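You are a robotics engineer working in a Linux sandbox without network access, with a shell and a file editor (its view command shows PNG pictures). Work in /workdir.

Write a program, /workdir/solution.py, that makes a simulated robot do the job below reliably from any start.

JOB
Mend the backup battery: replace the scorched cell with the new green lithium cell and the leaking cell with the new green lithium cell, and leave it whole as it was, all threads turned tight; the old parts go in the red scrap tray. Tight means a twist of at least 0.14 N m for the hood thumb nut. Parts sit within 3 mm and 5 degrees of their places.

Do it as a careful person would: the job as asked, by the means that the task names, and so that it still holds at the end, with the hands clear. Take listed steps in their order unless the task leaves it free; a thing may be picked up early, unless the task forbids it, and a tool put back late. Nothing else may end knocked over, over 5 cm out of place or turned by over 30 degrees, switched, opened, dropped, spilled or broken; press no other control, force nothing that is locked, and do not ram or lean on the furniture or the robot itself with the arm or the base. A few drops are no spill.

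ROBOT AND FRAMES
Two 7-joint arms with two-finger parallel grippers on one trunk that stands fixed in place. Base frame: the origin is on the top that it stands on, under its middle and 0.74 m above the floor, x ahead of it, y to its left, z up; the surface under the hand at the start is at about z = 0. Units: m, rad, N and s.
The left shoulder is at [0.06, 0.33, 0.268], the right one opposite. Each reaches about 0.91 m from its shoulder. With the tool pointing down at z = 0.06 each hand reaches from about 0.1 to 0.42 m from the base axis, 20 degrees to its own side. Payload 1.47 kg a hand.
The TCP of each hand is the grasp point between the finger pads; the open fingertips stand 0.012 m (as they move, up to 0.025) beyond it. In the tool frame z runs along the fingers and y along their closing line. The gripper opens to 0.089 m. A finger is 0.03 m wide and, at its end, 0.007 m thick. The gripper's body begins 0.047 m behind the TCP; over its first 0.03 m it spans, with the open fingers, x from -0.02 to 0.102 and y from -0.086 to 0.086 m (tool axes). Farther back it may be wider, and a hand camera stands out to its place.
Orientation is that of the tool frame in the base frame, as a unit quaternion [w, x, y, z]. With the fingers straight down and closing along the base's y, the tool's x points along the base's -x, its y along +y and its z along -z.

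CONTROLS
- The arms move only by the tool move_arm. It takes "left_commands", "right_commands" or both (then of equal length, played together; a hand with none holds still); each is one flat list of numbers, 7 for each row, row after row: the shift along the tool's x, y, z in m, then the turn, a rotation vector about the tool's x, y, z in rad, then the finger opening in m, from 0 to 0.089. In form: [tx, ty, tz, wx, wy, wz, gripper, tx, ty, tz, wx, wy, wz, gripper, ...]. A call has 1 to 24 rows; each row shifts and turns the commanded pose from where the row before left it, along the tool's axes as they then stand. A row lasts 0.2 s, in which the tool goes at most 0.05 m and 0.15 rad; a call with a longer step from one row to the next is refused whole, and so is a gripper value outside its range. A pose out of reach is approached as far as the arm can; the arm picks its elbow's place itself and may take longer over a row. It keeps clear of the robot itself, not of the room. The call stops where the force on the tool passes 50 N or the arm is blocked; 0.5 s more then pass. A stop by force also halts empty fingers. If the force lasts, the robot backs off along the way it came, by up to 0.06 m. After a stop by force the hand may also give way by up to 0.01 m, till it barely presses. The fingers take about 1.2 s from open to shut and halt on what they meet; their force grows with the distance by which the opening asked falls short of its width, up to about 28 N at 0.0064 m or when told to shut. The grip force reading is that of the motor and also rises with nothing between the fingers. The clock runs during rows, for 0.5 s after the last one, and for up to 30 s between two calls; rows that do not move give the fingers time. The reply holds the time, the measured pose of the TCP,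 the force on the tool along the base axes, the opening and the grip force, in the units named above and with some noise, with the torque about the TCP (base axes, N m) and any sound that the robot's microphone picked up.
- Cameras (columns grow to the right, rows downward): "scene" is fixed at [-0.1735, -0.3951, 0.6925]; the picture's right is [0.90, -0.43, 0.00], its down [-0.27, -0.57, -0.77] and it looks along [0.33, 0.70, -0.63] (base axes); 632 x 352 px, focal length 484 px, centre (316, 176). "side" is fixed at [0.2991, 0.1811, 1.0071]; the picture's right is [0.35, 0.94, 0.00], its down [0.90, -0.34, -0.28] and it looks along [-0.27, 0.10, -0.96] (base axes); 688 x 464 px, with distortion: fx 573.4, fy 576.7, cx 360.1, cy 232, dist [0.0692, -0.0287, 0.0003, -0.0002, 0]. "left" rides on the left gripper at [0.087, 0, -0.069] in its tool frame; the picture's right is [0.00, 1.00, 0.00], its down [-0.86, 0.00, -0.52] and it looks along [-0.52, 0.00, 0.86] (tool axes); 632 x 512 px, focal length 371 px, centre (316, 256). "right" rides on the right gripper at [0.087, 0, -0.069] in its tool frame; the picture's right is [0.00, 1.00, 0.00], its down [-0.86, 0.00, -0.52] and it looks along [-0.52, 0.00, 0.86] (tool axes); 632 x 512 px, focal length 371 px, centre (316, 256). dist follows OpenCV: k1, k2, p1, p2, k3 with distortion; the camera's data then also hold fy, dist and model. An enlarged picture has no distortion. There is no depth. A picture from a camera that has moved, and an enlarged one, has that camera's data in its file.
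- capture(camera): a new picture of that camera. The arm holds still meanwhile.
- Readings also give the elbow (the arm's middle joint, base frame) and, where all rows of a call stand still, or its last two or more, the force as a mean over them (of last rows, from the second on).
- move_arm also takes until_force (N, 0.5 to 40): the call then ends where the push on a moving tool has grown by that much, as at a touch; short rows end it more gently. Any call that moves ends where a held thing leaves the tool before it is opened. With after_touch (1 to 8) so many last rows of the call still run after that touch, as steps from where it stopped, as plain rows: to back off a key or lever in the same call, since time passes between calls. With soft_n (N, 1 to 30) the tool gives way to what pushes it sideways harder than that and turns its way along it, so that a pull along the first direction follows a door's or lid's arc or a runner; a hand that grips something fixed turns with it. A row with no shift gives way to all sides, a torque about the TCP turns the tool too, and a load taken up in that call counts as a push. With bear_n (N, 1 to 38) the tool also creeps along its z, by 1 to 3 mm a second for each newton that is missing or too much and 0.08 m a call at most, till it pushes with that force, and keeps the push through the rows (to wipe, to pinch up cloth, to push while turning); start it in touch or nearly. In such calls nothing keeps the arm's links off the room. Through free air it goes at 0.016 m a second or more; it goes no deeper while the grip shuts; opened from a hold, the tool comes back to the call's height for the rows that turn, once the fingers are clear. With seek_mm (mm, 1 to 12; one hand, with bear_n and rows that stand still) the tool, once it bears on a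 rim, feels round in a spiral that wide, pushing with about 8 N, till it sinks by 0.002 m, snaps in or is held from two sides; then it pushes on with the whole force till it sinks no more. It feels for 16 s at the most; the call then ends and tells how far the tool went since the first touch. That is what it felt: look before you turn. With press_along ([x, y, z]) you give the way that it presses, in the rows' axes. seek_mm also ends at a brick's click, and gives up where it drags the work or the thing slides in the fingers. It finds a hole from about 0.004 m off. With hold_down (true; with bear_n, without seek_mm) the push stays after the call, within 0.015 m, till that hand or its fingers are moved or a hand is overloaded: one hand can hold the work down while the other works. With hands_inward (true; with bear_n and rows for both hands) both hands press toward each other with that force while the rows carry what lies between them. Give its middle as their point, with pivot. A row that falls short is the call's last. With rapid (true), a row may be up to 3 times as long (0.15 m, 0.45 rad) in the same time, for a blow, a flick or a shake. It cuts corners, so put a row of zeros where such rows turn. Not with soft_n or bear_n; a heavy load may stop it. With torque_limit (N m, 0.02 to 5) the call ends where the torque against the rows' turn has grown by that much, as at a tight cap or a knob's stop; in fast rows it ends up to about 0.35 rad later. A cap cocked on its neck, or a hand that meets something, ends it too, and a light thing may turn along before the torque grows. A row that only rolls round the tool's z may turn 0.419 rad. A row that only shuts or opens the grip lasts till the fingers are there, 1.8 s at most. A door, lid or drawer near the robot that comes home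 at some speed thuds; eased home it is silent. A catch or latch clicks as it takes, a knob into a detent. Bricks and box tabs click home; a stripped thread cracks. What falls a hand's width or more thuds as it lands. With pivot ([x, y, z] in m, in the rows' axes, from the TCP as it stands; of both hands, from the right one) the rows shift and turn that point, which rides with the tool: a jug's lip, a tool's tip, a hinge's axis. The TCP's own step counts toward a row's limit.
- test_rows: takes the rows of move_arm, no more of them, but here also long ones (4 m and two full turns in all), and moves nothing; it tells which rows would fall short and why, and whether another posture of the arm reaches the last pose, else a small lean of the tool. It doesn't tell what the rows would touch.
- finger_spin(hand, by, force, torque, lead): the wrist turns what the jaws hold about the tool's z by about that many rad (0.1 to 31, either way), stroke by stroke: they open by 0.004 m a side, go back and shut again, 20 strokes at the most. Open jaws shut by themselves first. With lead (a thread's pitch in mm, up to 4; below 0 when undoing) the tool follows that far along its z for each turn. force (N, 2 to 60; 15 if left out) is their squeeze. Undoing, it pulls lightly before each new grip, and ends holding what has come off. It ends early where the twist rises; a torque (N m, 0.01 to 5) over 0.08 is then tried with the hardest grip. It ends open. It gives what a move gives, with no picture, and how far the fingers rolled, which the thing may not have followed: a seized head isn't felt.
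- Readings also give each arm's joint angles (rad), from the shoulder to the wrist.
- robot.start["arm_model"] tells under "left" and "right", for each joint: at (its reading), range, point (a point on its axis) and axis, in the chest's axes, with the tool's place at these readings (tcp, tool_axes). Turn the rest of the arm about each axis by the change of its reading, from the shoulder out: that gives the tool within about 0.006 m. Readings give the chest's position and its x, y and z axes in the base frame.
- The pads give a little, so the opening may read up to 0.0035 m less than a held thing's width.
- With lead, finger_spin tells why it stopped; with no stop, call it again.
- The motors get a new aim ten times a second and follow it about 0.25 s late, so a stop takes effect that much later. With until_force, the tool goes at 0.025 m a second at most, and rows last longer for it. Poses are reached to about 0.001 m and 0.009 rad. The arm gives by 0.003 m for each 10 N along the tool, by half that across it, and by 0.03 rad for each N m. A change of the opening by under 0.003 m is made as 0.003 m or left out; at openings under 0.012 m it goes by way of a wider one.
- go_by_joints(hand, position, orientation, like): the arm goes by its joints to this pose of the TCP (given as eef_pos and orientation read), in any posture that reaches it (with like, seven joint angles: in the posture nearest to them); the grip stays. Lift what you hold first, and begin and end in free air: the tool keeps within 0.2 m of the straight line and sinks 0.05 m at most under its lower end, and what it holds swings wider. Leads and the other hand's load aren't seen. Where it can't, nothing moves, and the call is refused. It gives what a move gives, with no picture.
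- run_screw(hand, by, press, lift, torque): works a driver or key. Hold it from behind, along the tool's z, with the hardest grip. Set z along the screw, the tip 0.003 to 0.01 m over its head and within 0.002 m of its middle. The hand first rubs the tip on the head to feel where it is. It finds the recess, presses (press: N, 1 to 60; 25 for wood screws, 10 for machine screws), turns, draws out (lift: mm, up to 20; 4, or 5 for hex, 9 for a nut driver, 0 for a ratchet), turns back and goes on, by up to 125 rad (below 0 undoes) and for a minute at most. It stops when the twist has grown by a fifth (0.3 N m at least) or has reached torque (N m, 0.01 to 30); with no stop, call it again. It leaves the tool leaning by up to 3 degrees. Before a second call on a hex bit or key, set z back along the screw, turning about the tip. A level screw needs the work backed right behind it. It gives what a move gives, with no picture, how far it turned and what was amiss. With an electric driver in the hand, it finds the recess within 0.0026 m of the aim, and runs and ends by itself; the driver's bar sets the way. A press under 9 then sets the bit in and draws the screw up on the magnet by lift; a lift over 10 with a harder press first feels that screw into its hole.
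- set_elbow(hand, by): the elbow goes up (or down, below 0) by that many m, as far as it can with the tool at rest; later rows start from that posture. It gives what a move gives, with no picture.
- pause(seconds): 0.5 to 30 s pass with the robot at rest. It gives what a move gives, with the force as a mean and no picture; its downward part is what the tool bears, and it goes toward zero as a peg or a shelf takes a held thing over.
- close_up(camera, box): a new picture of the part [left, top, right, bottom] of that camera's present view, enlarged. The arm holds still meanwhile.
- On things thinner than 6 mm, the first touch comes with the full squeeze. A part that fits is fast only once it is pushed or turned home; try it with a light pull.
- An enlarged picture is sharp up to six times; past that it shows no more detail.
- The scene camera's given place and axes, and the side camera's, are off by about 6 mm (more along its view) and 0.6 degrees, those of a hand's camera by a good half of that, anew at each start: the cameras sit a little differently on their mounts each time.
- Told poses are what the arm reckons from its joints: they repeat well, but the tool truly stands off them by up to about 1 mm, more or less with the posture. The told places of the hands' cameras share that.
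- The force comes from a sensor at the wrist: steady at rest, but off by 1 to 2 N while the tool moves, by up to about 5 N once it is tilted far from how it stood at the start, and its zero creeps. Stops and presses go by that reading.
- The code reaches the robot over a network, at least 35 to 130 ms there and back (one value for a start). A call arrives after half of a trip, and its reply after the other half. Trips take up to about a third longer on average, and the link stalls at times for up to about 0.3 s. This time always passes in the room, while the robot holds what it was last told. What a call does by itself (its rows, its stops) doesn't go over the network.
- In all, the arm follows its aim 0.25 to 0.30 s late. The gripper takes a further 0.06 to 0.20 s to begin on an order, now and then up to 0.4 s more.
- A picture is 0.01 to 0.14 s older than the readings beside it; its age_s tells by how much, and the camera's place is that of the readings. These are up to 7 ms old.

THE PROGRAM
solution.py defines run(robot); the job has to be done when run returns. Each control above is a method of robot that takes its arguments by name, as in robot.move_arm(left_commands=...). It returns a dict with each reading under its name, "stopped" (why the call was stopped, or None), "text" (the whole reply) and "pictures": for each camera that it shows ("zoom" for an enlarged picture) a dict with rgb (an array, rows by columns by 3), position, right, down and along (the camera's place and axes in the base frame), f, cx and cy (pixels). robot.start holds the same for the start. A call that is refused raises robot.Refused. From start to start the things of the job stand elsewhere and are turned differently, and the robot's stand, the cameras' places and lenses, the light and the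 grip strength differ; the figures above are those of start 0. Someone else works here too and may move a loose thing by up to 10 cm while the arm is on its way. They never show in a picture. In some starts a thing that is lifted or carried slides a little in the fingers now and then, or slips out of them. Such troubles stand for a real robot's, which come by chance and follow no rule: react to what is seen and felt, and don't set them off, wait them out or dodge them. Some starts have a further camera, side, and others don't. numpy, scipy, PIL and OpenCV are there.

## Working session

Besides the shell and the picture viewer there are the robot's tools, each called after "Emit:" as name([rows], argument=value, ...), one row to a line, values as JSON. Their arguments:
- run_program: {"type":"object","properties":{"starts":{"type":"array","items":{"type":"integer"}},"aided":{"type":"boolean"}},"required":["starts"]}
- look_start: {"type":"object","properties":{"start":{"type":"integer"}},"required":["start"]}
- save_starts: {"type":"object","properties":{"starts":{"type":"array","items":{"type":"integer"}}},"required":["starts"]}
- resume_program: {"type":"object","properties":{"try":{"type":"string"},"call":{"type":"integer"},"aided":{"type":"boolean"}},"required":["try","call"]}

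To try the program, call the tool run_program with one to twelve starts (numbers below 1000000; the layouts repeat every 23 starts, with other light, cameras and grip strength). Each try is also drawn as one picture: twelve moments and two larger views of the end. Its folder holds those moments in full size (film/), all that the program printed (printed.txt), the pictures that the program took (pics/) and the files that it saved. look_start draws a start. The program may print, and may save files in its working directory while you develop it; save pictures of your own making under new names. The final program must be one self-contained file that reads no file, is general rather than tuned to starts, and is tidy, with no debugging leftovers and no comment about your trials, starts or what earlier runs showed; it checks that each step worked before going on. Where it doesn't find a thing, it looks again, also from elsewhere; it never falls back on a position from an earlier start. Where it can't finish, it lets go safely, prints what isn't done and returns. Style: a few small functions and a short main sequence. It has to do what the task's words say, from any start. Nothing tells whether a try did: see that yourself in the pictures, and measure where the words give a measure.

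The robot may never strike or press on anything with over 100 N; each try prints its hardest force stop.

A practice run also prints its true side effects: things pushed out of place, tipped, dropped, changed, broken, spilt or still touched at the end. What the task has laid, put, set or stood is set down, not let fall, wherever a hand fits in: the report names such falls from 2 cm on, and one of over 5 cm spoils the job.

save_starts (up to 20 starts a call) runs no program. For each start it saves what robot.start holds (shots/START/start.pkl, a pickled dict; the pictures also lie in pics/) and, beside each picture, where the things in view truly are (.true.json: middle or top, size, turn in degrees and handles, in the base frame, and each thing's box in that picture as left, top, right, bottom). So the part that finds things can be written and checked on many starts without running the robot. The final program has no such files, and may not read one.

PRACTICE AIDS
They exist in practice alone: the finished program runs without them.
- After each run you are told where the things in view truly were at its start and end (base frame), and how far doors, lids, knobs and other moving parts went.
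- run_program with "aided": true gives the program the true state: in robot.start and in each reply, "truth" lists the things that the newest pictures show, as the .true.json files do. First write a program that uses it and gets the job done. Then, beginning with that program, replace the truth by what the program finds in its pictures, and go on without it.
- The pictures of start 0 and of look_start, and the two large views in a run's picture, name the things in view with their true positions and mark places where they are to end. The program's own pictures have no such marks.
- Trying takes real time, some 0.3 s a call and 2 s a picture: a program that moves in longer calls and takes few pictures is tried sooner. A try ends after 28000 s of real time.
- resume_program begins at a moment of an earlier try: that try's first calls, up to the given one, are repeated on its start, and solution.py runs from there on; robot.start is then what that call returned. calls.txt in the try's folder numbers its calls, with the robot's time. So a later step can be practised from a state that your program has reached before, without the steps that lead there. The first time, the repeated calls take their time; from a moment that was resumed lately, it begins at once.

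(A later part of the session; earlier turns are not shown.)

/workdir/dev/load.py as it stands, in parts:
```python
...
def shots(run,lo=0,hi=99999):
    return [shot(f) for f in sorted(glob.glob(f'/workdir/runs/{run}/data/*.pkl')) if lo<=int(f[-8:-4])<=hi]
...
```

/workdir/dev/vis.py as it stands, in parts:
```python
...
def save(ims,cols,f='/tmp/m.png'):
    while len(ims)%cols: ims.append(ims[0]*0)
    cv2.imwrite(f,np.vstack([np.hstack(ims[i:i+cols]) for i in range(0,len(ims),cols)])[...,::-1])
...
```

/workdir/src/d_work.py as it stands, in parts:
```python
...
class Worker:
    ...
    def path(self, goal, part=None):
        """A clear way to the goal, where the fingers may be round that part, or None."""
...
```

```bash
cd /workdir && cat src/d_work.py
```

```text
SURVEY = [(0.25, 0.52, -70), (0.30, 0.28, -90), (0.28, 0.05, -110), (0.30, -0.15, -180), (0.40, 0.02, -180),
          (0.45, 0.26, -180), (0.36, 0.50, -180), (0.29, 0.36, -260), (0.28, 0.12, -270), (0.26, -0.12, -270)]
HIGH, PAD, SPARE = 0.34, 0.014, 0.016
# A lying cell: the hand's yaw against its plus end and the tilt, in degrees. The first two can stand it up.
LYING_GRIPS = np.radians([(0, -55), (180, 25), (0, 0), (180, 0), (0, 15), (0, 25), (180, -30)])


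def grasps(part, pose):
    """Tool poses that hold the part at that pose, the plainest first."""
    if part.cell and pose[2, 2] < 0.7:
        heading = np.arctan2(pose[1, 2], pose[0, 2])
        tools = [tool_pose(apply(pose, np.array([0, 0, -along])), heading + yaw, tilt) @ shift(z=-PAD)
                 for yaw, tilt in LYING_GRIPS for along in (0.025, 0.04, 0.012, 0.056)]
    else:
        frames = spins(pose, 12 if part.round and not (part.cell and part.mounted) else 2)
        edge = 0.006 if part.round else 0.02 * (part.kind == "battery")
        tools = [tool for tilt, along in ((0, 0), (0, edge), (0, -edge), (0.26, 0), (0.52, 0), (0.52, edge), (-0.52, -edge))
                 for tool in sorted((frame @ tool_pose((0, 0, part.hold), 0, tilt) @ shift(along, 0, -PAD) for frame in frames),
                                    key=awkwardness)]
    tips = np.vstack(finger_boxes(part.width))
    return [shift(z=max(0, 0.002 - apply(tool, tips)[:, 2].min())) @ tool for tool in tools]


class Worker:
    """The left arm with its camera, at work on the bench."""

    def __init__(self, robot):
        self.robot, self.arm, self.bench = robot, Arm(robot, "left"), Bench()
        self.held = self.grip = self.wood = None

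    def load(self):
        return apply(self.grip, self.held.body) if self.held else np.zeros((0, 3))

    def hand(self):
        """Points on the hand, with the room that it needs to let go."""
        return hand_points(self.held.width + SPARE if self.held else self.arm.opening)

    def lack(self, poses):
        """How much higher the hand and its load have to be to pass these poses."""
        points = np.vstack([self.hand(), self.load()])
        return max(0, self.bench.overlap(points, poses, 0.024, self.held) + 0.012)

    def path(self, goal, part=None):
        """A clear way to the goal, where the fingers may be round that part, or None."""
        if awkwardness(goal) > 2.55 or self.bench.overlap(self.hand(), [goal], 0.004, part or self.held) > 0:
            return None
        height = max(self.arm.aim[2, 3], goal[2, 3])
        height += self.lack(route(self.arm.aim, goal, height)[:-1])
        poses = route(self.arm.aim, goal, height)
        return poses if height < 0.45 and self.arm.reaches(poses) else None

    def follow(self, poses, **options):
        stop = self.arm.move(poses, **options)
        if self.held:
            self.bench.update(self.held, self.arm.pose() @ self.grip)
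        if stop:
            raise Trouble(f"the arm stopped: {stop}")
        if len(poses) > 1:
            self.arm.straighten()

    def rise(self, height):
        self.follow([shift(z=height) @ self.arm.aim], pace=0.01, until_force=12)

    def approach(self, goal, part=None):
        poses = self.path(goal, part)
        if poses is None:
            raise Trouble("there is no clear way down")
        self.follow(poses[:-1])

    def descend(self, goal, part=None):
        self.approach(goal, part)
        self.follow([goal], pace=0.01, until_force=4)
        note("   arrived", to_step(inv(goal) @ self.arm.pose()) * 1000)

    def picture(self, *hidden):
        hidden = [apply(self.arm.pose(), points) for points in [*finger_boxes(self.arm.read("gripper_width")), *hidden] if len(points)]
        return self.robot.capture(camera="left")["pictures"]["left"], hidden

    def view(self, *hidden):
        picture, hidden = self.picture(*hidden)
        return View(picture, self.wood, hidden)

    def views_from(self, spots, count):
        views = []
        for spot in spots:
            poses = self.path(spot) if len(views) < count else None
            if poses:
                self.follow(poses)
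                views.append(self.view(self.load()))
        return views

    def locate(self, part, goal):
        """Looks at a part from two sides above the goal and refines its pose."""
        aside = 0.09 if self.held and not self.held.round else 0.05
        spots = [goal @ shift(y=y) for y in (aside, -aside, 0)]
        height = max(0.04, self.lack(spots))
        views = self.views_from([shift(z=height + more) @ spot for more in (0, 0.06) for spot in spots], 2)
        self.bench.check(part, views)
        return views

    def survey(self):
        """Looks over the whole bench; the first time it also calibrates the camera."""
        self.arm.fingers(WIDE)
        pictures = []
        for x, y, yaw in SURVEY + rng.uniform(-1, 1, (len(SURVEY), 3)) * (0.015, 0.015, 10):
            poses = route(self.arm.aim, tool_pose((x, y, HIGH), np.radians(yaw)), max(HIGH, self.arm.aim[2, 3]))
            if self.arm.reaches(poses):
                self.follow(poses)
                pictures.append(self.picture())
        self.follow(route(self.arm.aim, tool_pose((0.25, 0.45, 0.38), np.pi), 0.38))
        self.arm.unfold()
        self.wood = wood_colour([picture for picture, _ in pictures])
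        views = [View(picture, self.wood, hidden) for picture, hidden in pictures]
        if not View.calibrated:
            self.bench.take_stock(views, [self.bench.battery])
            nuts = sorted((nut.pose[:3, 3] for nut in self.bench.nuts), key=radius, reverse=True)
            views += self.views_from([tool_pose((*nut[:2], z), bearing(nut) - roll * np.pi / 2) for nut in nuts
                                      for z, roll in ((0.22, 3), (0.22, 2), (0.22, 1), (0.14, 1), (0.14, 2), (0.14, 3))], 6)
            calibrate(views, nuts)
            self.bench.check(self.bench.battery, views[-3:])
        self.bench.take_stock(views, self.bench.parts)

    def choose(self, part, wanted=lambda tool: True):
        if part.pose is None:
            raise Trouble(f"the {part.kind} is not to be seen")
        self.arm.fingers(part.width + SPARE)
        return next((tool for tool in grasps(part, part.pose) if wanted(tool) and self.path(tool, part)), None)

    def shut_on(self, part):
        width = self.arm.fingers(0.0)
        if not -0.004 < width - part.width < 0.002:
            raise Trouble(f"the fingers missed the {part.kind}")

    def take(self, part):
        """Shuts the fingers, which centres the part between them, and lifts it clear."""
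        self.shut_on(part)
        across = part.pose[:3, :3].T @ self.arm.pose()[:3, 1]
        self.grip = inv(self.arm.pose()) @ part.pose @ turn(z=np.arctan(-across[0] / (across[1] or 1e-9)))
        self.grip[1, 3] = 0
        height, self.held, part.mounted = 0.012 + part.entry * part.mounted, part, False
        self.rise(height)

    def reach(self, part, tool):
        """Brings the open fingers round a part and looks whether it is still there."""
        self.descend(tool, part)
        if not self.bench.confirm(part, [self.view()], 0.3, 0.002):
            raise Trouble(f"the {part.kind} is not between the fingers")

    def pick(self, part, wanted=lambda tool: True):
        for act in (self.locate, self.reach):
            tool = self.choose(part, wanted)
            if tool is None:
                raise Trouble(f"the {part.kind} is out of reach")
            act(part, tool)
        self.take(part)

    def check_grip(self):
        """Looks whether the held part has slid in the fingers, and allows for it."""
        tool, views, marks = self.arm.pose(), [self.view()], self.bench.marks(self.held)
        near, still = fit(marks, views, tool @ self.grip, (0.0008, 0.0008, 0.0008, 0, 0.01, 0.005))
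        pose, slid = fit(marks, views, tool @ self.grip, (0.015, 0.001, 0.015, 0, 0.3, 0.005), 4000)
        note("   grip", self.held.kind, still, to_step(inv(tool @ self.grip) @ near) * 1000, slid, to_step(inv(tool @ self.grip) @ pose) * 1000)
        if slid > max(still + 0.08, 0.3):
            self.grip = inv(tool) @ pose
            note("   SLID")

    def lower(self, z, force):
        """Goes straight down towards that height until a touch; returns how far above it the hand is."""
        stop = self.arm.move([shift(z=z - 0.008 - self.arm.aim[2, 3]) @ self.arm.aim], pace=0.002, until_force=force)
        if self.arm.read("gripper_width") < 0.008:
            raise Trouble(f"the {self.held.kind} has left the fingers")
        note("   lower", bool(stop), (self.arm.pose()[2, 3] - z) * 1000)
        return self.arm.pose()[2, 3] - z

    def let_go(self):
        part, self.held = self.held, None
        self.arm.fingers(part.width + SPARE)
        self.rise(0.04)

    def put(self, goal, seated=False):
        """Lowers the held part to the goal, feeling its way into a seat, lets go and looks at it."""
        part, tool = self.held, goal @ inv(self.grip)
        self.descend(shift(z=0.006 + part.entry * seated) @ tool)
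        short = self.lower(tool[2, 3], 4)
        for feel in (False, True, False, True):
            if seated and short > 0.002:
                if feel:
                    self.arm.send([np.zeros(6)] * 3, 1.0, bear_n=5, seek_mm=3, press_along=(-self.arm.aim[2, :3]).tolist())
                short = self.lower(tool[2, 3], 6)
        if short > (0.002 if seated else 0.005):
            raise Trouble(f"the {part.kind} does not go down")
        landed = goal.copy()
        landed[:2, 3] = (self.arm.pose() @ self.grip)[:2, 3]
        self.bench.update(part, landed)
        part.mounted = seated
        self.let_go()
        if seated:
            self.locate(part, tool)
        else:
            self.bench.check(part, [self.view()])

    def reachable(self, goals):
        goal = next((goal for goal in itertools.islice(goals, 400) if self.path(goal @ inv(self.grip))), None)
        if goal is None:
            raise Trouble(f"there is no place for the {self.held.kind}")
        return goal

    def park(self, wanted=lambda goal: True):
        """Sets the held part down on a free spot: upright, or a cell so that it can be stood up next."""
        part = self.held
        self.check_grip()
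        if inv(self.grip)[2, 2] < -0.35:
            goals = filter(wanted, self.bench.free_poses(part, part.upright, self.grip))
        else:
            goals = (goal for rest in spins(LYING, 2) for goal in self.bench.free_poses(part, rest, self.grip)
                     if (goal @ inv(self.grip))[2, 2] < 0 and self.can_raise(goal))
        goal = self.reachable(goals)
        self.approach(goal @ inv(self.grip))
        self.check_grip()
        self.put(goal)

    def can_raise(self, pose):
        tool = grasps(self.held, pose)[0]
        return self.path(tool) is not None
```

```bash
cd /workdir && cat src/e_job.py; cat dev/harness.py dev/stub.sh dev/sub.py dev/brief.sh dev/trouble.sh dev/load.py dev/vis.py
```

```text
def stroke(worker, nut):
    """The widest clear stroke round a nut, as the tool's pose at its start and the angle to turn."""
    point, step = nut.pose[:3, 3] + (0, 0, nut.hold + PAD), np.pi / 12
    poses = {k: tool_pose(point, bearing(point) - k * step) for k in range(3, 22)}
    clear = {k for k, pose in poses.items() if worker.bench.overlap(worker.hand(), [pose], 0.008, nut) <= 0}
    spans = [range(low, low + count + 1) for count in (12, 10, 8, 6, 4)
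             for low in sorted(clear, key=lambda low: abs(low + count / 2 - 12))]
    for span in filter(clear.issuperset, spans):
        way = worker.path(poses[span[0]], nut)
        if way and worker.arm.reaches(way + [poses[k] for k in span[2::2]]):
            return poses[span[0]], (len(span) - 1) * step
    raise Trouble("there is no room to turn the nut")


def reach_nut(worker, nut):
    """Brings the open fingers round a nut, at the start of a stroke; returns that pose and the stroke's angle."""
    worker.arm.fingers(nut.width + SPARE)
    worker.locate(nut, stroke(worker, nut)[0])
    start, angle = stroke(worker, nut)
    worker.reach(nut, start)
    return start, angle


def wind_to(worker, nut, start, angle):
    """Opens the fingers and rolls them to that angle of the stroke, at the nut's present height."""
    arm = worker.arm
    arm.fingers(nut.width + 0.01)
    roll(worker, wrist_roll(start) + angle - wrist_roll(arm.aim))
    goal = start @ turn(z=angle)
    goal[2, 3] = nut.pose[2, 3] + nut.hold + PAD
    worker.follow([goal])


def roll(worker, angle, **limit):
    """Rolls the wrist; tells whether the torque limit ended it."""
    count = int(abs(angle) / 0.4) + 1
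    stop = worker.arm.send([np.r_[np.zeros(5), angle / count]] * count, **limit)
    if stop and "torque grew" not in stop:
        raise Trouble(f"the wrist stopped: {stop}")
    return bool(stop)


def advance(nut, angle):
    """Follows the nut along its thread."""
    rise = np.clip(nut.seat[2, 3] - angle * PITCH / (2 * np.pi), NUT_TOP, NUT_TOP + THREAD) - nut.seat[2, 3]
    nut.seat, nut.pose = shift(z=rise) @ nut.seat, shift(z=rise) @ nut.pose


def unscrew(worker, nut):
    start, angle = reach_nut(worker, nut)
    turns = (NUT_TOP + THREAD - nut.seat[2, 3]) / PITCH + 1.2
    for _ in range(int(turns * 2 * np.pi / angle) + 1):
        wind_to(worker, nut, start, angle)
        worker.shut_on(nut)
        roll(worker, -angle)
        advance(nut, -angle)
    wind_to(worker, nut, start, angle / 2)
    empty = worker.arm.felt()
    worker.take(nut)
    pull = (empty - worker.arm.felt())[2]
    note("   pull", pull)
    if pull > 1.5:
        worker.follow([shift(z=-0.012 - nut.entry) @ worker.arm.aim], pace=0.002)
        worker.held, nut.mounted = None, True
        raise Trouble("the nut is still on its thread")


def pull_tight(worker, nut, start, angle, wanted):
    """Turns the nut on in small steps; tells whether two in a row met the wanted twist."""
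    wind_to(worker, nut, start, 0)
    empty, twists = worker.arm.felt()[5], [0, 0]
    worker.shut_on(nut)
    while min(twists[-2:]) < wanted and 0.075 * (len(twists) - 2) < min(angle, 1.5):
        roll(worker, 0.075)
        twists.append(worker.arm.read("ft_torque")[2] - empty)
    note("   twists", np.array(twists[2:]))
    return min(twists[-2:]) >= wanted


def tighten(worker, nut):
    start, angle = reach_nut(worker, nut)
    wanted, tight = 0.22, False
    for _ in range(int(10 * 2 * np.pi / angle)):
        wind_to(worker, nut, start, 0)
        worker.shut_on(nut)
        seated = roll(worker, angle, torque_limit=0.12)
        advance(nut, wrist_roll(worker.arm.aim) - wrist_roll(start))
        if seated:
            tight, wanted = pull_tight(worker, nut, start, angle, wanted), max(0.18, wanted - 0.01)
        if tight:
            break
    worker.arm.fingers(nut.width + SPARE)
    worker.rise(0.04)
    if not tight:
        raise Trouble("the nut does not get tight")
    nut.seat[2, 3] = NUT_TOP
    worker.locate(nut, start)


def stand_ready(worker, part):
    """Sees to it that a loose part stands upright where the hand can take it from straight above."""
    for _ in range(4):
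        if part.mounted or worker.choose(part, lambda tool: tool[2, 2] < -0.999 and part.pose[2, 2] > 0.999) is not None:
            return
        worker.pick(part)
        worker.park()
    raise Trouble(f"the {part.kind} cannot be stood up")


def take_off(worker, part):
    if part.kind == "nut" and part.mounted:
        make_room(worker)
        unscrew(worker, part)
    else:
        worker.pick(part)
    worker.park()


def mount(worker, part):
    if part.mounted:
        return
    battery = worker.bench.battery
    stand_ready(worker, part)
    worker.pick(part, lambda tool: part.round or worker.path(battery.pose @ part.seat @ inv(part.pose) @ tool, battery))
    seats = spins(part.seat, {"nut": 12, "new cell": 2}.get(part.kind, 1))
    goal = worker.reachable(sorted((battery.pose @ seat for seat in seats), key=lambda goal: awkwardness(goal @ inv(worker.grip))))
    seat = inv(battery.pose) @ goal
    worker.locate(battery, goal @ inv(worker.grip))
    worker.check_grip()
    worker.put(battery.pose @ seat, seated=True)


def scrap(worker, cell):
    bench, tray = worker.bench, worker.bench.tray

    def scrapped():
        return cell.pose is not None and tray.covers(cell.middle(cell.pose) * (1, 1, 0.3))

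    def place():
        heights = bench.heights(cell, 0.016)
        spots = apply(tray.pose, np.array([(0, 0.025, 0), (0, -0.025, 0), (0.02, 0, 0), (-0.02, 0, 0)]))
        goals = [goal for spot in sorted(spots, key=radius) if heights[bench.room.cells(spot)] < 0.01
                 for goal in spins(shift(*spot[:2], 0.004) @ cell.upright, 12)]
        return worker.reachable(sorted(goals, key=lambda goal: awkwardness(goal @ inv(worker.grip)) // 0.6))

    if tray.pose is None:
        raise Trouble("the tray is not to be seen")
    if not scrapped():
        stand_ready(worker, cell)
        worker.pick(cell)
        worker.locate(tray, place() @ inv(worker.grip))
        worker.check_grip()
        worker.put(place())
        bench.check(cell, worker.locate(tray, worker.arm.aim))
    if not scrapped():
        raise Trouble("the old cell is not in the tray")


def find_bad_cells(worker):
    """The scorched and the leaking cell: their rings are black and rust-coloured instead of white."""
    cells = worker.bench.cells
    tool = worker.choose(cells[1])
    if tool is None:
        raise Trouble("the cells are out of reach")
    views = worker.locate(worker.bench.battery, shift(z=0.03) @ tool)
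    ring = circle(0.0054)[:, :3]
    colours = np.array([np.nanmedian([view.sample(apply(cell.pose, ring)) for view in views], (0, 1)) for cell in cells])
    note("rings", *colours)
    order = np.argsort(colours[:, 2])
    if not colours[order[2], 2] - colours[order[1], 2] > 0.25:
        raise Trouble("the bad cells cannot be told from the good ones")
    return [cells[i] for i in sorted(order[:2], key=lambda i: colours[i, :2].sum())]


def cramped(pose, margin):
    nuts = apply(pose, np.array([(-STUD, 0, 0), (STUD, 0, 0)]))
    return radius(nuts).min() < 0.17 + margin or norm(nuts[:, :2], axis=1).min() < 0.125 + margin


def make_room(worker):
    """Moves the whole battery out a little if it stands too near the robot for the hand to turn the nuts."""
    bench, battery = worker.bench, worker.bench.battery
    if all(nut.mounted for nut in bench.nuts) and cramped(battery.pose, 0):
        worker.pick(battery)
        if bench.home is None:
            bench.home = battery.pose @ shift(z=-battery.pose[2, 3])
        worker.park(lambda goal: not cramped(goal, 0.015) and goal[:3, 0] @ bench.home[:3, 0] > 0.85)


def put_back(worker):
    battery, home = worker.bench.battery, worker.bench.home
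    if home is not None and norm(battery.pose[:2, 3] - home[:2, 3]) > 0.015:
        worker.pick(battery, lambda tool: worker.path(home @ inv(battery.pose) @ tool, battery))
        worker.approach(home @ inv(worker.grip))
        worker.check_grip()
        worker.put(home)


def free_hand(worker):
    """Sets down what the hand still holds, and lifts the open fingers clear."""
    if worker.held and worker.arm.fingers(0.0) > 0.008:
        worker.bench.room.stamp(apply(worker.arm.pose(), worker.load()) * (1, 1, 0.5), worker.bench.room.heights)
        worker.rise(0.035)
        worker.park()
    else:
        worker.held = None
        worker.arm.fingers(min(WIDE, worker.arm.read("gripper_width") + SPARE))
        worker.rise(0.04)


def attempt(worker, step, *things):
    """Does a step; after a mishap it takes stock and tries again."""
    what = " ".join([step.__name__.replace("_", " "), *(thing.kind for thing in things if isinstance(thing, Part))])
    for count in range(8):
        note("=====", what, count, tag=what)
        try:
            if count:
                free_hand(worker)
                worker.survey()
            return step(worker, *things)
        except (Trouble, worker.robot.Refused) as trouble:
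            print(f"{what}: {trouble}")
            note("TROUBLE", trouble)
    raise Trouble(what)


def clear_right_arm(worker):
    arm = Arm(worker.robot, "right")
    arm.move([shift(z=0.36 - arm.aim[2, 3]) @ arm.aim, tool_pose((0.36, -0.2, 0.36), -0.6), tool_pose((0.32, -0.42, 0.36), -1.57)])


def mend(worker):
    bench = worker.bench
    clear_right_arm(worker)
    attempt(worker, Worker.survey)
    for cell in bench.spares:
        attempt(worker, stand_ready, cell)
    for part in (*bench.nuts, bench.hood, bench.board):
        attempt(worker, take_off, part)
    for old, new in zip(attempt(worker, find_bad_cells), bench.spares):
        attempt(worker, scrap, old)
        new.seat = old.seat
        attempt(worker, mount, new)
    for part in (bench.board, bench.hood):
        attempt(worker, mount, part)
    for nut in bench.nuts:
        attempt(worker, mount, nut)
        attempt(worker, tighten, nut)
    attempt(worker, put_back)


def run(robot):
    worker = Worker(robot)
    try:
        mend(worker)
        print("The battery is mended.")
    except Trouble as trouble:
        print(f"Not done: '{trouble}' and the steps after it.")
        with contextlib.suppress(Trouble, robot.Refused):
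            free_hand(worker)
        if worker.held:
            worker.arm.move([shift(z=-0.3) @ worker.arm.aim], pace=0.005, until_force=4)
            worker.arm.fingers(worker.held.width + SPARE)
    worker.arm.move([shift(z=HIGH - worker.arm.aim[2, 3]) @ worker.arm.aim])
import time, pickle, numpy as np, builtins, os, glob, traceback, sys, shutil
_log=open('log.txt','w')
def log(*a): builtins.print(*a,file=_log,flush=True)
def fmt(x):
    if isinstance(x,(float,np.floating)): return '%.3f'%x
    if isinstance(x,np.ndarray): return '['+' '.join(('%.4f' if np.max(np.abs(x))<0.7 else '%.2f')%v for v in x.ravel())+']'
    return str(x)
STATE={'tag':'','worker':None,'proxy':None}
def note(*a,tag=None):
    if tag: STATE['tag']=tag; a=(*a,'@%d'%STATE['proxy'].n)
    log(*[fmt(x) for x in a])
class Proxy:
    def __init__(s,robot,n=0):
        s.r=robot; s.start=robot.start; s.Refused=robot.Refused; s.n=n; s.t0=time.time(); s.last=robot.start; s.tests=0; s.why=''
        os.makedirs('data',exist_ok=True)
    def __getattr__(s,name):
        f=getattr(s.r,name)
        def g(**k):
            s.n+=1
            try: r=f(**k)
            except s.Refused as e:
                log('#%d'%s.n,name,'REFUSED',e); raise
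            if name=='test_rows':
                if 'every row' not in r['text']: s.tests+=1; s.why=r['text'][:160].replace('\n',' ')
                return r
            if s.tests: log('   (%d tests failed; last: %s)'%(s.tests,s.why)); s.tests=0
            if name in('capture','close_up'):
                import cv2
                w=STATE['worker']; pic=dict(list(r['pictures'].values())[0]); pic['png']=cv2.imencode('.png',pic.pop('rgb'))[1]
                st=dict(wood=w.wood,mount=STATE['View'].mount,held=w.held and w.bench.parts.index(w.held),grip=w.grip,parts=[(p.kind,p.pose,p.mounted,p.seat) for p in w.bench.parts]) if w else {}
                pickle.dump(dict(pic=pic,truth=r.get('truth'),tag=STATE['tag'],state=st,reply={a:b for a,b in s.last.items() if a not in('pictures','truth','text','arm_model')}),open('data/%04d.pkl'%s.n,'wb'))
                log('#%d'%s.n,name)
            else:
                h='right' if ('right_commands' in k or k.get('hand')=='right') else 'left'
                s.last=r
                known=('time_s','left_','right_','chest','stopped')
                extra=[l[:150] for l in r['text'].split('\n') if l and not l.startswith(known) and 'joints allow' not in l and 'head pan' not in l and name!='set_elbow']
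                kk={a:b for a,b in k.items() if 'commands' not in a and a not in('like','orientation','hand','press_along')}
                n=len(k.get(h+'_commands',[]))//7
                log('#%d'%s.n,'%.0f/%.0f'%(r['time_s'],time.time()-s.t0),name[:4],h[0],n,kk or '','p',r[h+'_eef_pos'],'F',r[h+'_contact_force'],'Tz',r[h+'_ft_torque'][2],'w',r[h+'_gripper_width'],'J',[round(j,1) for j in r[h+'_joint angles']],('STOP '+r['stopped'][:70]) if r['stopped'] else '',*extra)
            return r
        return g
def main(robot,patch=None,resume=None):
    """resume=(run dir name, call number): skips the attempts before that call."""
    src='\n'.join(open(f).read() for f in sorted(glob.glob('/workdir/src/*.py')))
    open('source.py','w').write(src)
    G={'note':note,'__name__':'job'}; exec(compile(src,'source.py','exec'),G)
    init=G['Worker'].__init__
    def grab(self,r): init(self,r); STATE['worker']=self
    G['Worker'].__init__=grab; STATE['View']=G['View']
    p=Proxy(robot,resume[1] if resume else 0); STATE['proxy']=p
    att=G['attempt']; count=[0]
    if resume: G['clear_right_arm']=lambda w:None
    def attempt(worker,step,*things):
        b=worker.bench; i=count[0]; count[0]+=1
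        if resume:
            f='/workdir/runs/%s/data/after_%02d.pk'%(resume[0],i)
            if os.path.exists(f) and pickle.load(open(f,'rb'))['n']<=resume[1]:
                shutil.copy(f,'data/'); return restore(G,worker,f)
        res=att(worker,step,*things)
        pickle.dump(dict(n=p.n,res=[b.parts.index(q) for q in res] if isinstance(res,list) else res,home=b.home,parts=[dict(vars(q)) for q in b.parts],heights=b.room and b.room.heights,wood=worker.wood,mount=G['View'].mount,aim=worker.arm.aim,opening=worker.arm.opening),open('data/after_%02d.pk'%i,'wb'))
        return res
    G['attempt']=attempt
    if patch: patch(G)
    try: G['run'](p)
    except Exception:
        log(traceback.format_exc()); raise
def restore(G,worker,file):
    s=pickle.load(open(file,'rb')); b=worker.bench
    for q,d in zip(b.parts,s['parts']): q.pose,q.mounted,q.seat=d['pose'],d['mounted'],d['seat']
    b.home=s.get('home'); b.room=G['Room']([]); b.room.heights=s['heights']; worker.wood=s['wood']; G['View'].mount=s['mount']; G['View'].calibrated=True; worker.arm.opening=s['opening']
    return [b.parts[i] for i in s['res']] if isinstance(s['res'],list) else s['res']
#!/bin/bash
# usage: stub.sh [run call]
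if [ -n "$1" ]; then R="resume=('$1',$2)"; fi
cat > /workdir/solution.py <<F
import sys
sys.path.insert(0,'/workdir/dev')
import harness
def run(robot): harness.main(robot,$R)
F
def sub(f,a,b,c=1):
    f={'a':'a_motion','b':'b_vision','c':'c_room','d':'d_work','e':'e_job'}.get(f,f); f='/workdir/src/%s.py'%f
    s=open(f).read(); assert s.count(a)>=1,(f,a); open(f,'w').write(s.replace(a,b) if c==0 else s.replace(a,b,c))
def between(f,a,b,new):
    f={'a':'a_motion','b':'b_vision','c':'c_room','d':'d_work','e':'e_job'}.get(f,f); f='/workdir/src/%s.py'%f
    s=open(f).read(); i=s.index(a); j=s.index(b,i+1) if b else len(s); open(f,'w').write(s[:i]+new+s[j:])
#!/bin/bash
grep -v -E '^#[0-9]+ ([0-9/]+ (move|set_)|capture)' "$1/log.txt" | cut -c1-${2:-150}
#!/bin/bash
# context of each trouble: RUN [lines before] [how many] [width]
grep -v -E '^#[0-9]+ (capture|[0-9/]+ set_)' /workdir/runs/$1/log.txt | sed 's/ J \[[^]]*\]//; s/stopped in row/row/; s/(left hand): //' | grep -m ${3:-99} -B ${2:-3} TROUBLE | cut -c1-${4:-170}
import pickle,glob,sys,numpy as np,cv2,json
def shot(f):
    d=pickle.load(open(f,'rb')); d['file']=f; d['n']=int(f[-8:-4])
    if 'png' in d['pic']: d['pic']['rgb']=cv2.imdecode(d['pic']['png'],1)
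    return d
def shots(run,lo=0,hi=99999):
    return [shot(f) for f in sorted(glob.glob(f'/workdir/runs/{run}/data/*.pkl')) if lo<=int(f[-8:-4])<=hi]
def source(*names):
    return '\n'.join(open(f).read() for f in sorted(glob.glob('/workdir/src/*.py')) if not names or f.split('/')[-1][0] in names)
def pic(path):
    p=json.load(open(path+'.json')); p={k:(np.array(v) if isinstance(v,list) else v) for k,v in p.items()}
    p['rgb']=cv2.imread(path+'.png')[...,::-1].copy(); return p
from load import *
def note(*a): print(*[np.round(x,4 if np.max(np.abs(x))<1 else 2) if isinstance(x,(float,np.ndarray,np.floating)) else x for x in a])
exec(source(),globals())
CAM=shift(0.087,0,-0.069); CAM[:3,:3]=np.array([[0,1,0],[-0.8557,0,-0.5175],[-0.5175,0,0.8557]]).T
def toolpose(d):
    if 'left_orientation' not in d.get('reply',{}):
        p=d['pic']; T=shift(*p['position']); T[:3,:3]=np.c_[p['right'],p['down'],p['along']]; return T@inv(CAM)
    w,x,y,z=d['reply']['left_orientation']
    return from_step(np.r_[d['reply']['left_eef_pos'],Rotation.from_quat([x,y,z,w]).as_rotvec()])
def mkview(d,wood):
    T=toolpose(d); v=View(d['pic'],wood,[apply(T,b) for b in finger_boxes(d.get('reply',{}).get('left_gripper_width',0.089))]); v.rgb=d['pic']['rgb']; return v
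def truth(S,name):
    o={}
    for d in S:
        for t in d['truth'] or []:
            if name in t['name'] and 'centre' in t: o[tuple(t['centre'])]=t
    return list(o.values())
def draw(v,items,size=None,scale=3):
    im=v.rgb.copy(); im[np.isnan(v.layers[0])]//=2; im[np.isnan(v.layers[0]),2]+=60
    im=cv2.resize(im,None,fx=scale,fy=scale,interpolation=cv2.INTER_CUBIC); allp=[]
    for marks,pose in items:
        val,w=v.match(marks,pose[None]); T=inv(v.told@View.mount)@pose
        p=apply(T,marks[:,:3]); a=np.cross(p,marks[:,3:6]@T[:3,:3].T); px=v.pixels(p+marks[:,9:10]*a/norm(a,axis=1,keepdims=True))
        for q,m,x,ww in zip(px,marks,val[0],w[0]):
            if ww>0.2:
                allp.append(q); c=((0,255,255) if x>0.4 else (255,0,255)) if m[10]<0 else ((0,0,255) if x>0.5 else (255,255,0))
                cv2.circle(im,tuple(((q+.5)*scale*16-8).astype(int)),24,c,-1,cv2.LINE_AA,4)
    if size:
        c=(np.mean(allp,0)*scale if allp else np.array([316,256])*scale)
        im=cv2.getRectSubPix(im,size,tuple(map(float,c)))
    return im
def save(ims,cols,f='/tmp/m.png'):
    while len(ims)%cols: ims.append(ims[0]*0)
    cv2.imwrite(f,np.vstack([np.hstack(ims[i:i+cols]) for i in range(0,len(ims),cols)])[...,::-1])
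def bench_of(run,i):
    s=pickle.load(open(f'/workdir/runs/{run}/data/after_{i:02d}.pk','rb')); b=Bench()
    for q,d in zip(b.parts,s['parts']): q.pose,q.mounted,q.seat=d['pose'],d['mounted'],d['seat']
    b.room=Room([]); b.room.heights=s['heights']; View.mount=s['mount']; return b,s
def mapim(b,k=2):
    h=b.heights(None); im=cv2.applyColorMap(np.uint8(np.sqrt((h/0.3).clip(0,1))*255),cv2.COLORMAP_TURBO)[...,::-1].copy(); im[h==0]=235
    im=cv2.resize(im[::-1,::-1],None,fx=k,fy=k,interpolation=cv2.INTER_NEAREST)
    def px(x,y): return (int((h.shape[1]-(y-Room.CORNER[1])/Room.STEP)*k),int((h.shape[0]-(x-Room.CORNER[0])/Room.STEP)*k))
    for r in (0.2,0.4): cv2.circle(im,px(*SHOULDER),int(r/Room.STEP*k),(0,0,0),1)
    for x in np.arange(0,0.7,0.1):
        for y in np.arange(-0.4,0.7,0.1): cv2.circle(im,px(x,y),2,(0,0,0) if abs(x)+abs(y)>0.01 else (255,0,255),-1)
    return im
def state_view(d):
    st=d['state']; View.mount=st['mount']; b=Bench()
    for q,(k,p,m,s) in zip(b.parts,st['parts']): q.pose,q.mounted,q.seat=p,m,s
    return mkview(d,st['wood']),b
```

View /workdir/start0/pics/000_scene.png

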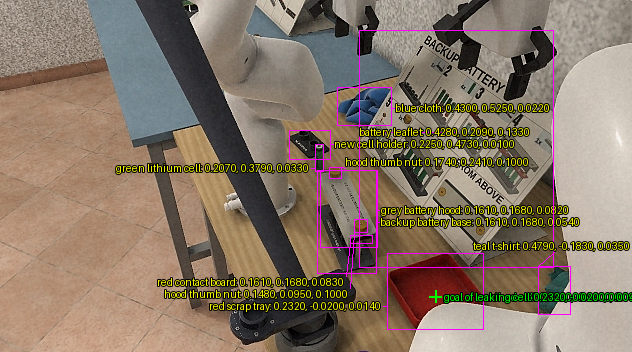

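```bash
cd /workdir && ls runs; cat /tmp/g2.py; nproc; free -g; grep -h "rings" runs/*/log.txt | cut -c1-220
```

```text
003_start0
004_start0
005_start10
006_start10
007_start10
008_start10
009_start10
010_start10
011_start10
012_start10
013_start10
014_start10
015_start10
016_start10
017_start21
017_start9
018_start23
018_start32
019_start15
019_start22
020_start10
021_start10
022_start10
023_start10
024_start0
024_start22
024_start3
024_start5
025_start22
026_start1
026_start2
026_start4
026_start6
026_start7
026_start8
import sys; sys.path.insert(0,'/workdir/dev')
from vis import *
import re
rows=[]
for run in sorted(glob.glob('/workdir/runs/02[1468]*')):
    L=open(f'{run}/log.txt').read().split('\n')
    for i,l in enumerate(L):
        if l.startswith('   grip'):
            n=int(L[i-1].split()[0][1:]); d=pickle.load(open(f'{run}/data/{n:04d}.pkl','rb')); st=d['state']; kind=st['parts'][st['held']][0]; p=Part(kind)
            T=toolpose(d); G=T@st['grip']; mid=p.middle(G)
            key={'nut':'nut','hood':'battery hood','board':'board','battery':'base'}.get(kind,'cell')
            ts=[t for t in d['truth'] if 'centre' in t and key in t['name']]
            if not ts: continue
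            t=min(ts,key=lambda t:norm(np.array(t['centre'])-mid))
            off=T[:3,:3].T@(np.array(t['centre'])-mid)*1000
            v=[float(x) for x in re.findall(r'-?\d+\.\d+',l)]
            w=st['grip'][:3,:3]@np.array(v[8:11]); ray=st['grip'][:3,3]-(0.087,0,-0.069); ray/=norm(ray); perp=w[0]*ray[2]-w[2]*ray[0]
            slid='SLID' in L[i+1]
            rows.append((kind,perp,w@ray,v[7]-v[0],norm(off)))
            if norm(off)>2.2 or slid or abs(perp)>1.5: print(run[-11:],n,kind,'true',off.round(1),'tilt',t['tilt'],'fit',w.round(1),'rot',v[12],'perp %.1f'%perp,v[0],v[7],'SLID'*slid)
for k in set(r[0] for r in rows):
    a=np.array([r[1:] for r in rows if r[0]==k and r[4]<2.2])
    if len(a): print(k,len(a),'perp',np.percentile(a[:,0],[0,50,100]).round(1),'along',np.percentile(a[:,1],[0,50,100]).round(1),'gain',np.percentile(a[:,2],[50,90,100]).round(3))
2
               total        used        free      shared  buff/cache   available
Mem:               3           0           3           0           0           3
Swap:              0           0           0
rings [0.0381 0.1077 0.3574] [0.08 0.12 -1.24] [0.0473 0.1082 0.3480] [0.51 0.88 -0.41]
rings [0.0430 0.1160 0.2070] [0.02 0.14 -1.21] [0.0477 0.1122 0.2819] [0.51 0.86 -0.50]
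rings [0.50 0.82 -0.41] [0.0394 0.1117 0.3758] [0.00 0.16 -1.12] [0.0331 0.1124 0.3963]
rings [0.44 0.72 -0.39] [0.0249 0.1132 0.4011] [-0.15 0.20 -1.01] [0.0182 0.1170 0.3334]
rings [0.51 0.90 -0.65] [0.0468 0.1294 0.1937] [0.05 0.15 -1.26] [nan nan nan]
rings [0.0362 0.1117 0.2903] [0.03 0.12 -0.94] [0.0318 0.1062 0.3463] [nan nan nan]
rings [0.0380 0.1154 0.3563] [0.03 0.12 -0.91] [0.0345 0.1095 0.3929] [0.10 0.21 -1.47]
rings [0.51 0.86 -0.47] [0.0398 0.1122 0.2943] [0.06 0.16 -1.20] [0.0491 0.1314 -0.2036]
rings [0.50 0.87 -0.38] [0.0317 0.1073 0.4128] [0.03 0.18 -1.13] [0.07 0.19 -0.80]
rings [0.0380 0.1081 0.2818] [0.05 0.14 -1.33] [0.0401 0.1181 0.0971] [nan nan nan]
rings [0.0358 0.1099 0.4131] [0.05 0.15 -1.14] [0.0401 0.1235 0.2104] [nan nan nan]
rings [0.0368 0.1089 0.4040] [0.04 0.15 -1.18] [0.0396 0.1229 0.1595] [nan nan nan]
rings [0.0365 0.1098 0.4612] [0.06 0.14 -1.14] [0.0390 0.1231 0.2555] [nan nan nan]
rings [0.0357 0.1087 0.4667] [0.05 0.15 -1.12] [0.0389 0.1249 0.2614] [nan nan nan]
rings [0.0362 0.1081 0.4328] [0.05 0.14 -1.17] [0.0391 0.1225 0.2152] [nan nan nan]
rings [0.0380 0.1105 0.3847] [0.06 0.15 -1.20] [0.0411 0.1242 0.2186] [nan nan nan]
rings [0.0373 0.1099 0.3434] [0.03 0.15 -1.26] [0.0412 0.1222 0.1680] [nan nan nan]
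```

```bash
cd /workdir/dev && cat > /tmp/r1.py <<'E'
import sys; sys.path.insert(0,'/workdir/dev')
from vis import *
ims=[]
for run in ('026_start6','026_start8','026_start2'):
    S=[d for d in shots(run) if 'bad' in d['tag']][:2]
    for d in S:
        ims.append(d['pic']['rgb'])
save(ims,2)
E
python3 /tmp/r1.py; cd /workdir; for r in 026_start7 024_start3 024_start5; do echo == $r; dev/trouble.sh $r 2 3 170; done
```

```text
== 026_start7
#57 109/167 move l 1  p [0.3095, 0.2344, 0.1398] F [0.2, -0.1, 0.1] Tz 0.0 w 0.0343 
#58 109/167 move l 1  p [0.3095, 0.2344, 0.1398] F [0.2, -0.1, 0.1] Tz 0.0 w 0.0343 
TROUBLE the new cell is out of reach
--
#98 164/195 move l 1  p [0.2501, 0.4504, 0.3802] F [-0.1, -0.3, -0.2] Tz -0.01 w 0.0348 
#99 164/195 move l 1  p [0.2501, 0.4504, 0.3802] F [0.0, -0.4, -0.3] Tz -0.01 w 0.0348 
TROUBLE the new cell is out of reach
--
#137 216/224 move l 1  p [0.2501, 0.4505, 0.3808] F [-0.3, -0.4, -0.2] Tz 0.0 w 0.0348 
#138 217/224 move l 1  p [0.2501, 0.4505, 0.3808] F [-0.3, -0.4, -0.2] Tz 0.0 w 0.0348 
TROUBLE the new cell is out of reach
== 024_start3
===== take off nut 0 @208
#209 330/256 move l 1  p [0.3317, 0.1084, 0.0675] F [0.5, -0.5, 0.2] Tz 0.0 w 0.0379 
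TROUBLE there is no room to turn the nut
--
confirm new cell 0.461 [-0.4228 -0.0257 -0.1789] [0.1854 0.4683 0.0701] 173.348
#249 389/283 move l 1  p [0.2497, 0.4505, 0.3798] F [0.2, 0.0, -0.2] Tz 0.01 w 0.0379 
TROUBLE there is no room to turn the nut
--
confirm new cell 0.462 [-0.0643 0.0919 0.1301] [0.1853 0.4684 0.0702] 173.348
#288 445/309 move l 1  p [0.2499, 0.4505, 0.3797] F [0.7, -0.4, -0.3] Tz 0.01 w 0.0379 
TROUBLE there is no room to turn the nut
== 024_start5
#166 196/187 move l 5 {'until_force': 12} p [0.2937, 0.2922, 0.0869] F [-0.5, -0.3, -0.9] Tz 0.09 w 0.035 
confirm new cell 0.316 [-1.00 4.44 -0.47] [0.2996 0.2727 0.0645] -74.266
TROUBLE the new cell is not where it was
--
#658 865/544 move l 24  p [0.5478, 0.332, 0.335] F [-0.5, -0.2, -0.3] Tz 0.02 w 0.0376 
#659 867/544 move l 4  p [0.5847, 0.3641, 0.334] F [-3.5, -0.8, -1.1] Tz -0.08 w 0.0372 STOP row 4 the force on the tool passed its limit a stops so far: 1, the hardest a
TROUBLE the arm stopped: row 4 the force on the tool passed its limit at 50 N (the readings are from after the stop); the commanded pose is now the measured one
--
#660 868/544 move l 1  p [0.5804, 0.3662, 0.3302] F [-16.3, 1.9, -4.9] Tz -0.21 w 0.0505  stops so far: 1, the hardest at 50 N
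#661 869/545 move l 5 {'until_force': 12} p [0.5798, 0.3661, 0.3329] F [-4.7, -0.4, 1.9] Tz -0.1 w 0.0528 STOP row 2 the force on the tool changed by as much stops so far
TROUBLE the arm stopped: row 2 the force on the tool changed by as much as was asked; the commanded pose now lies on the row's line, as far along as the tool got
```

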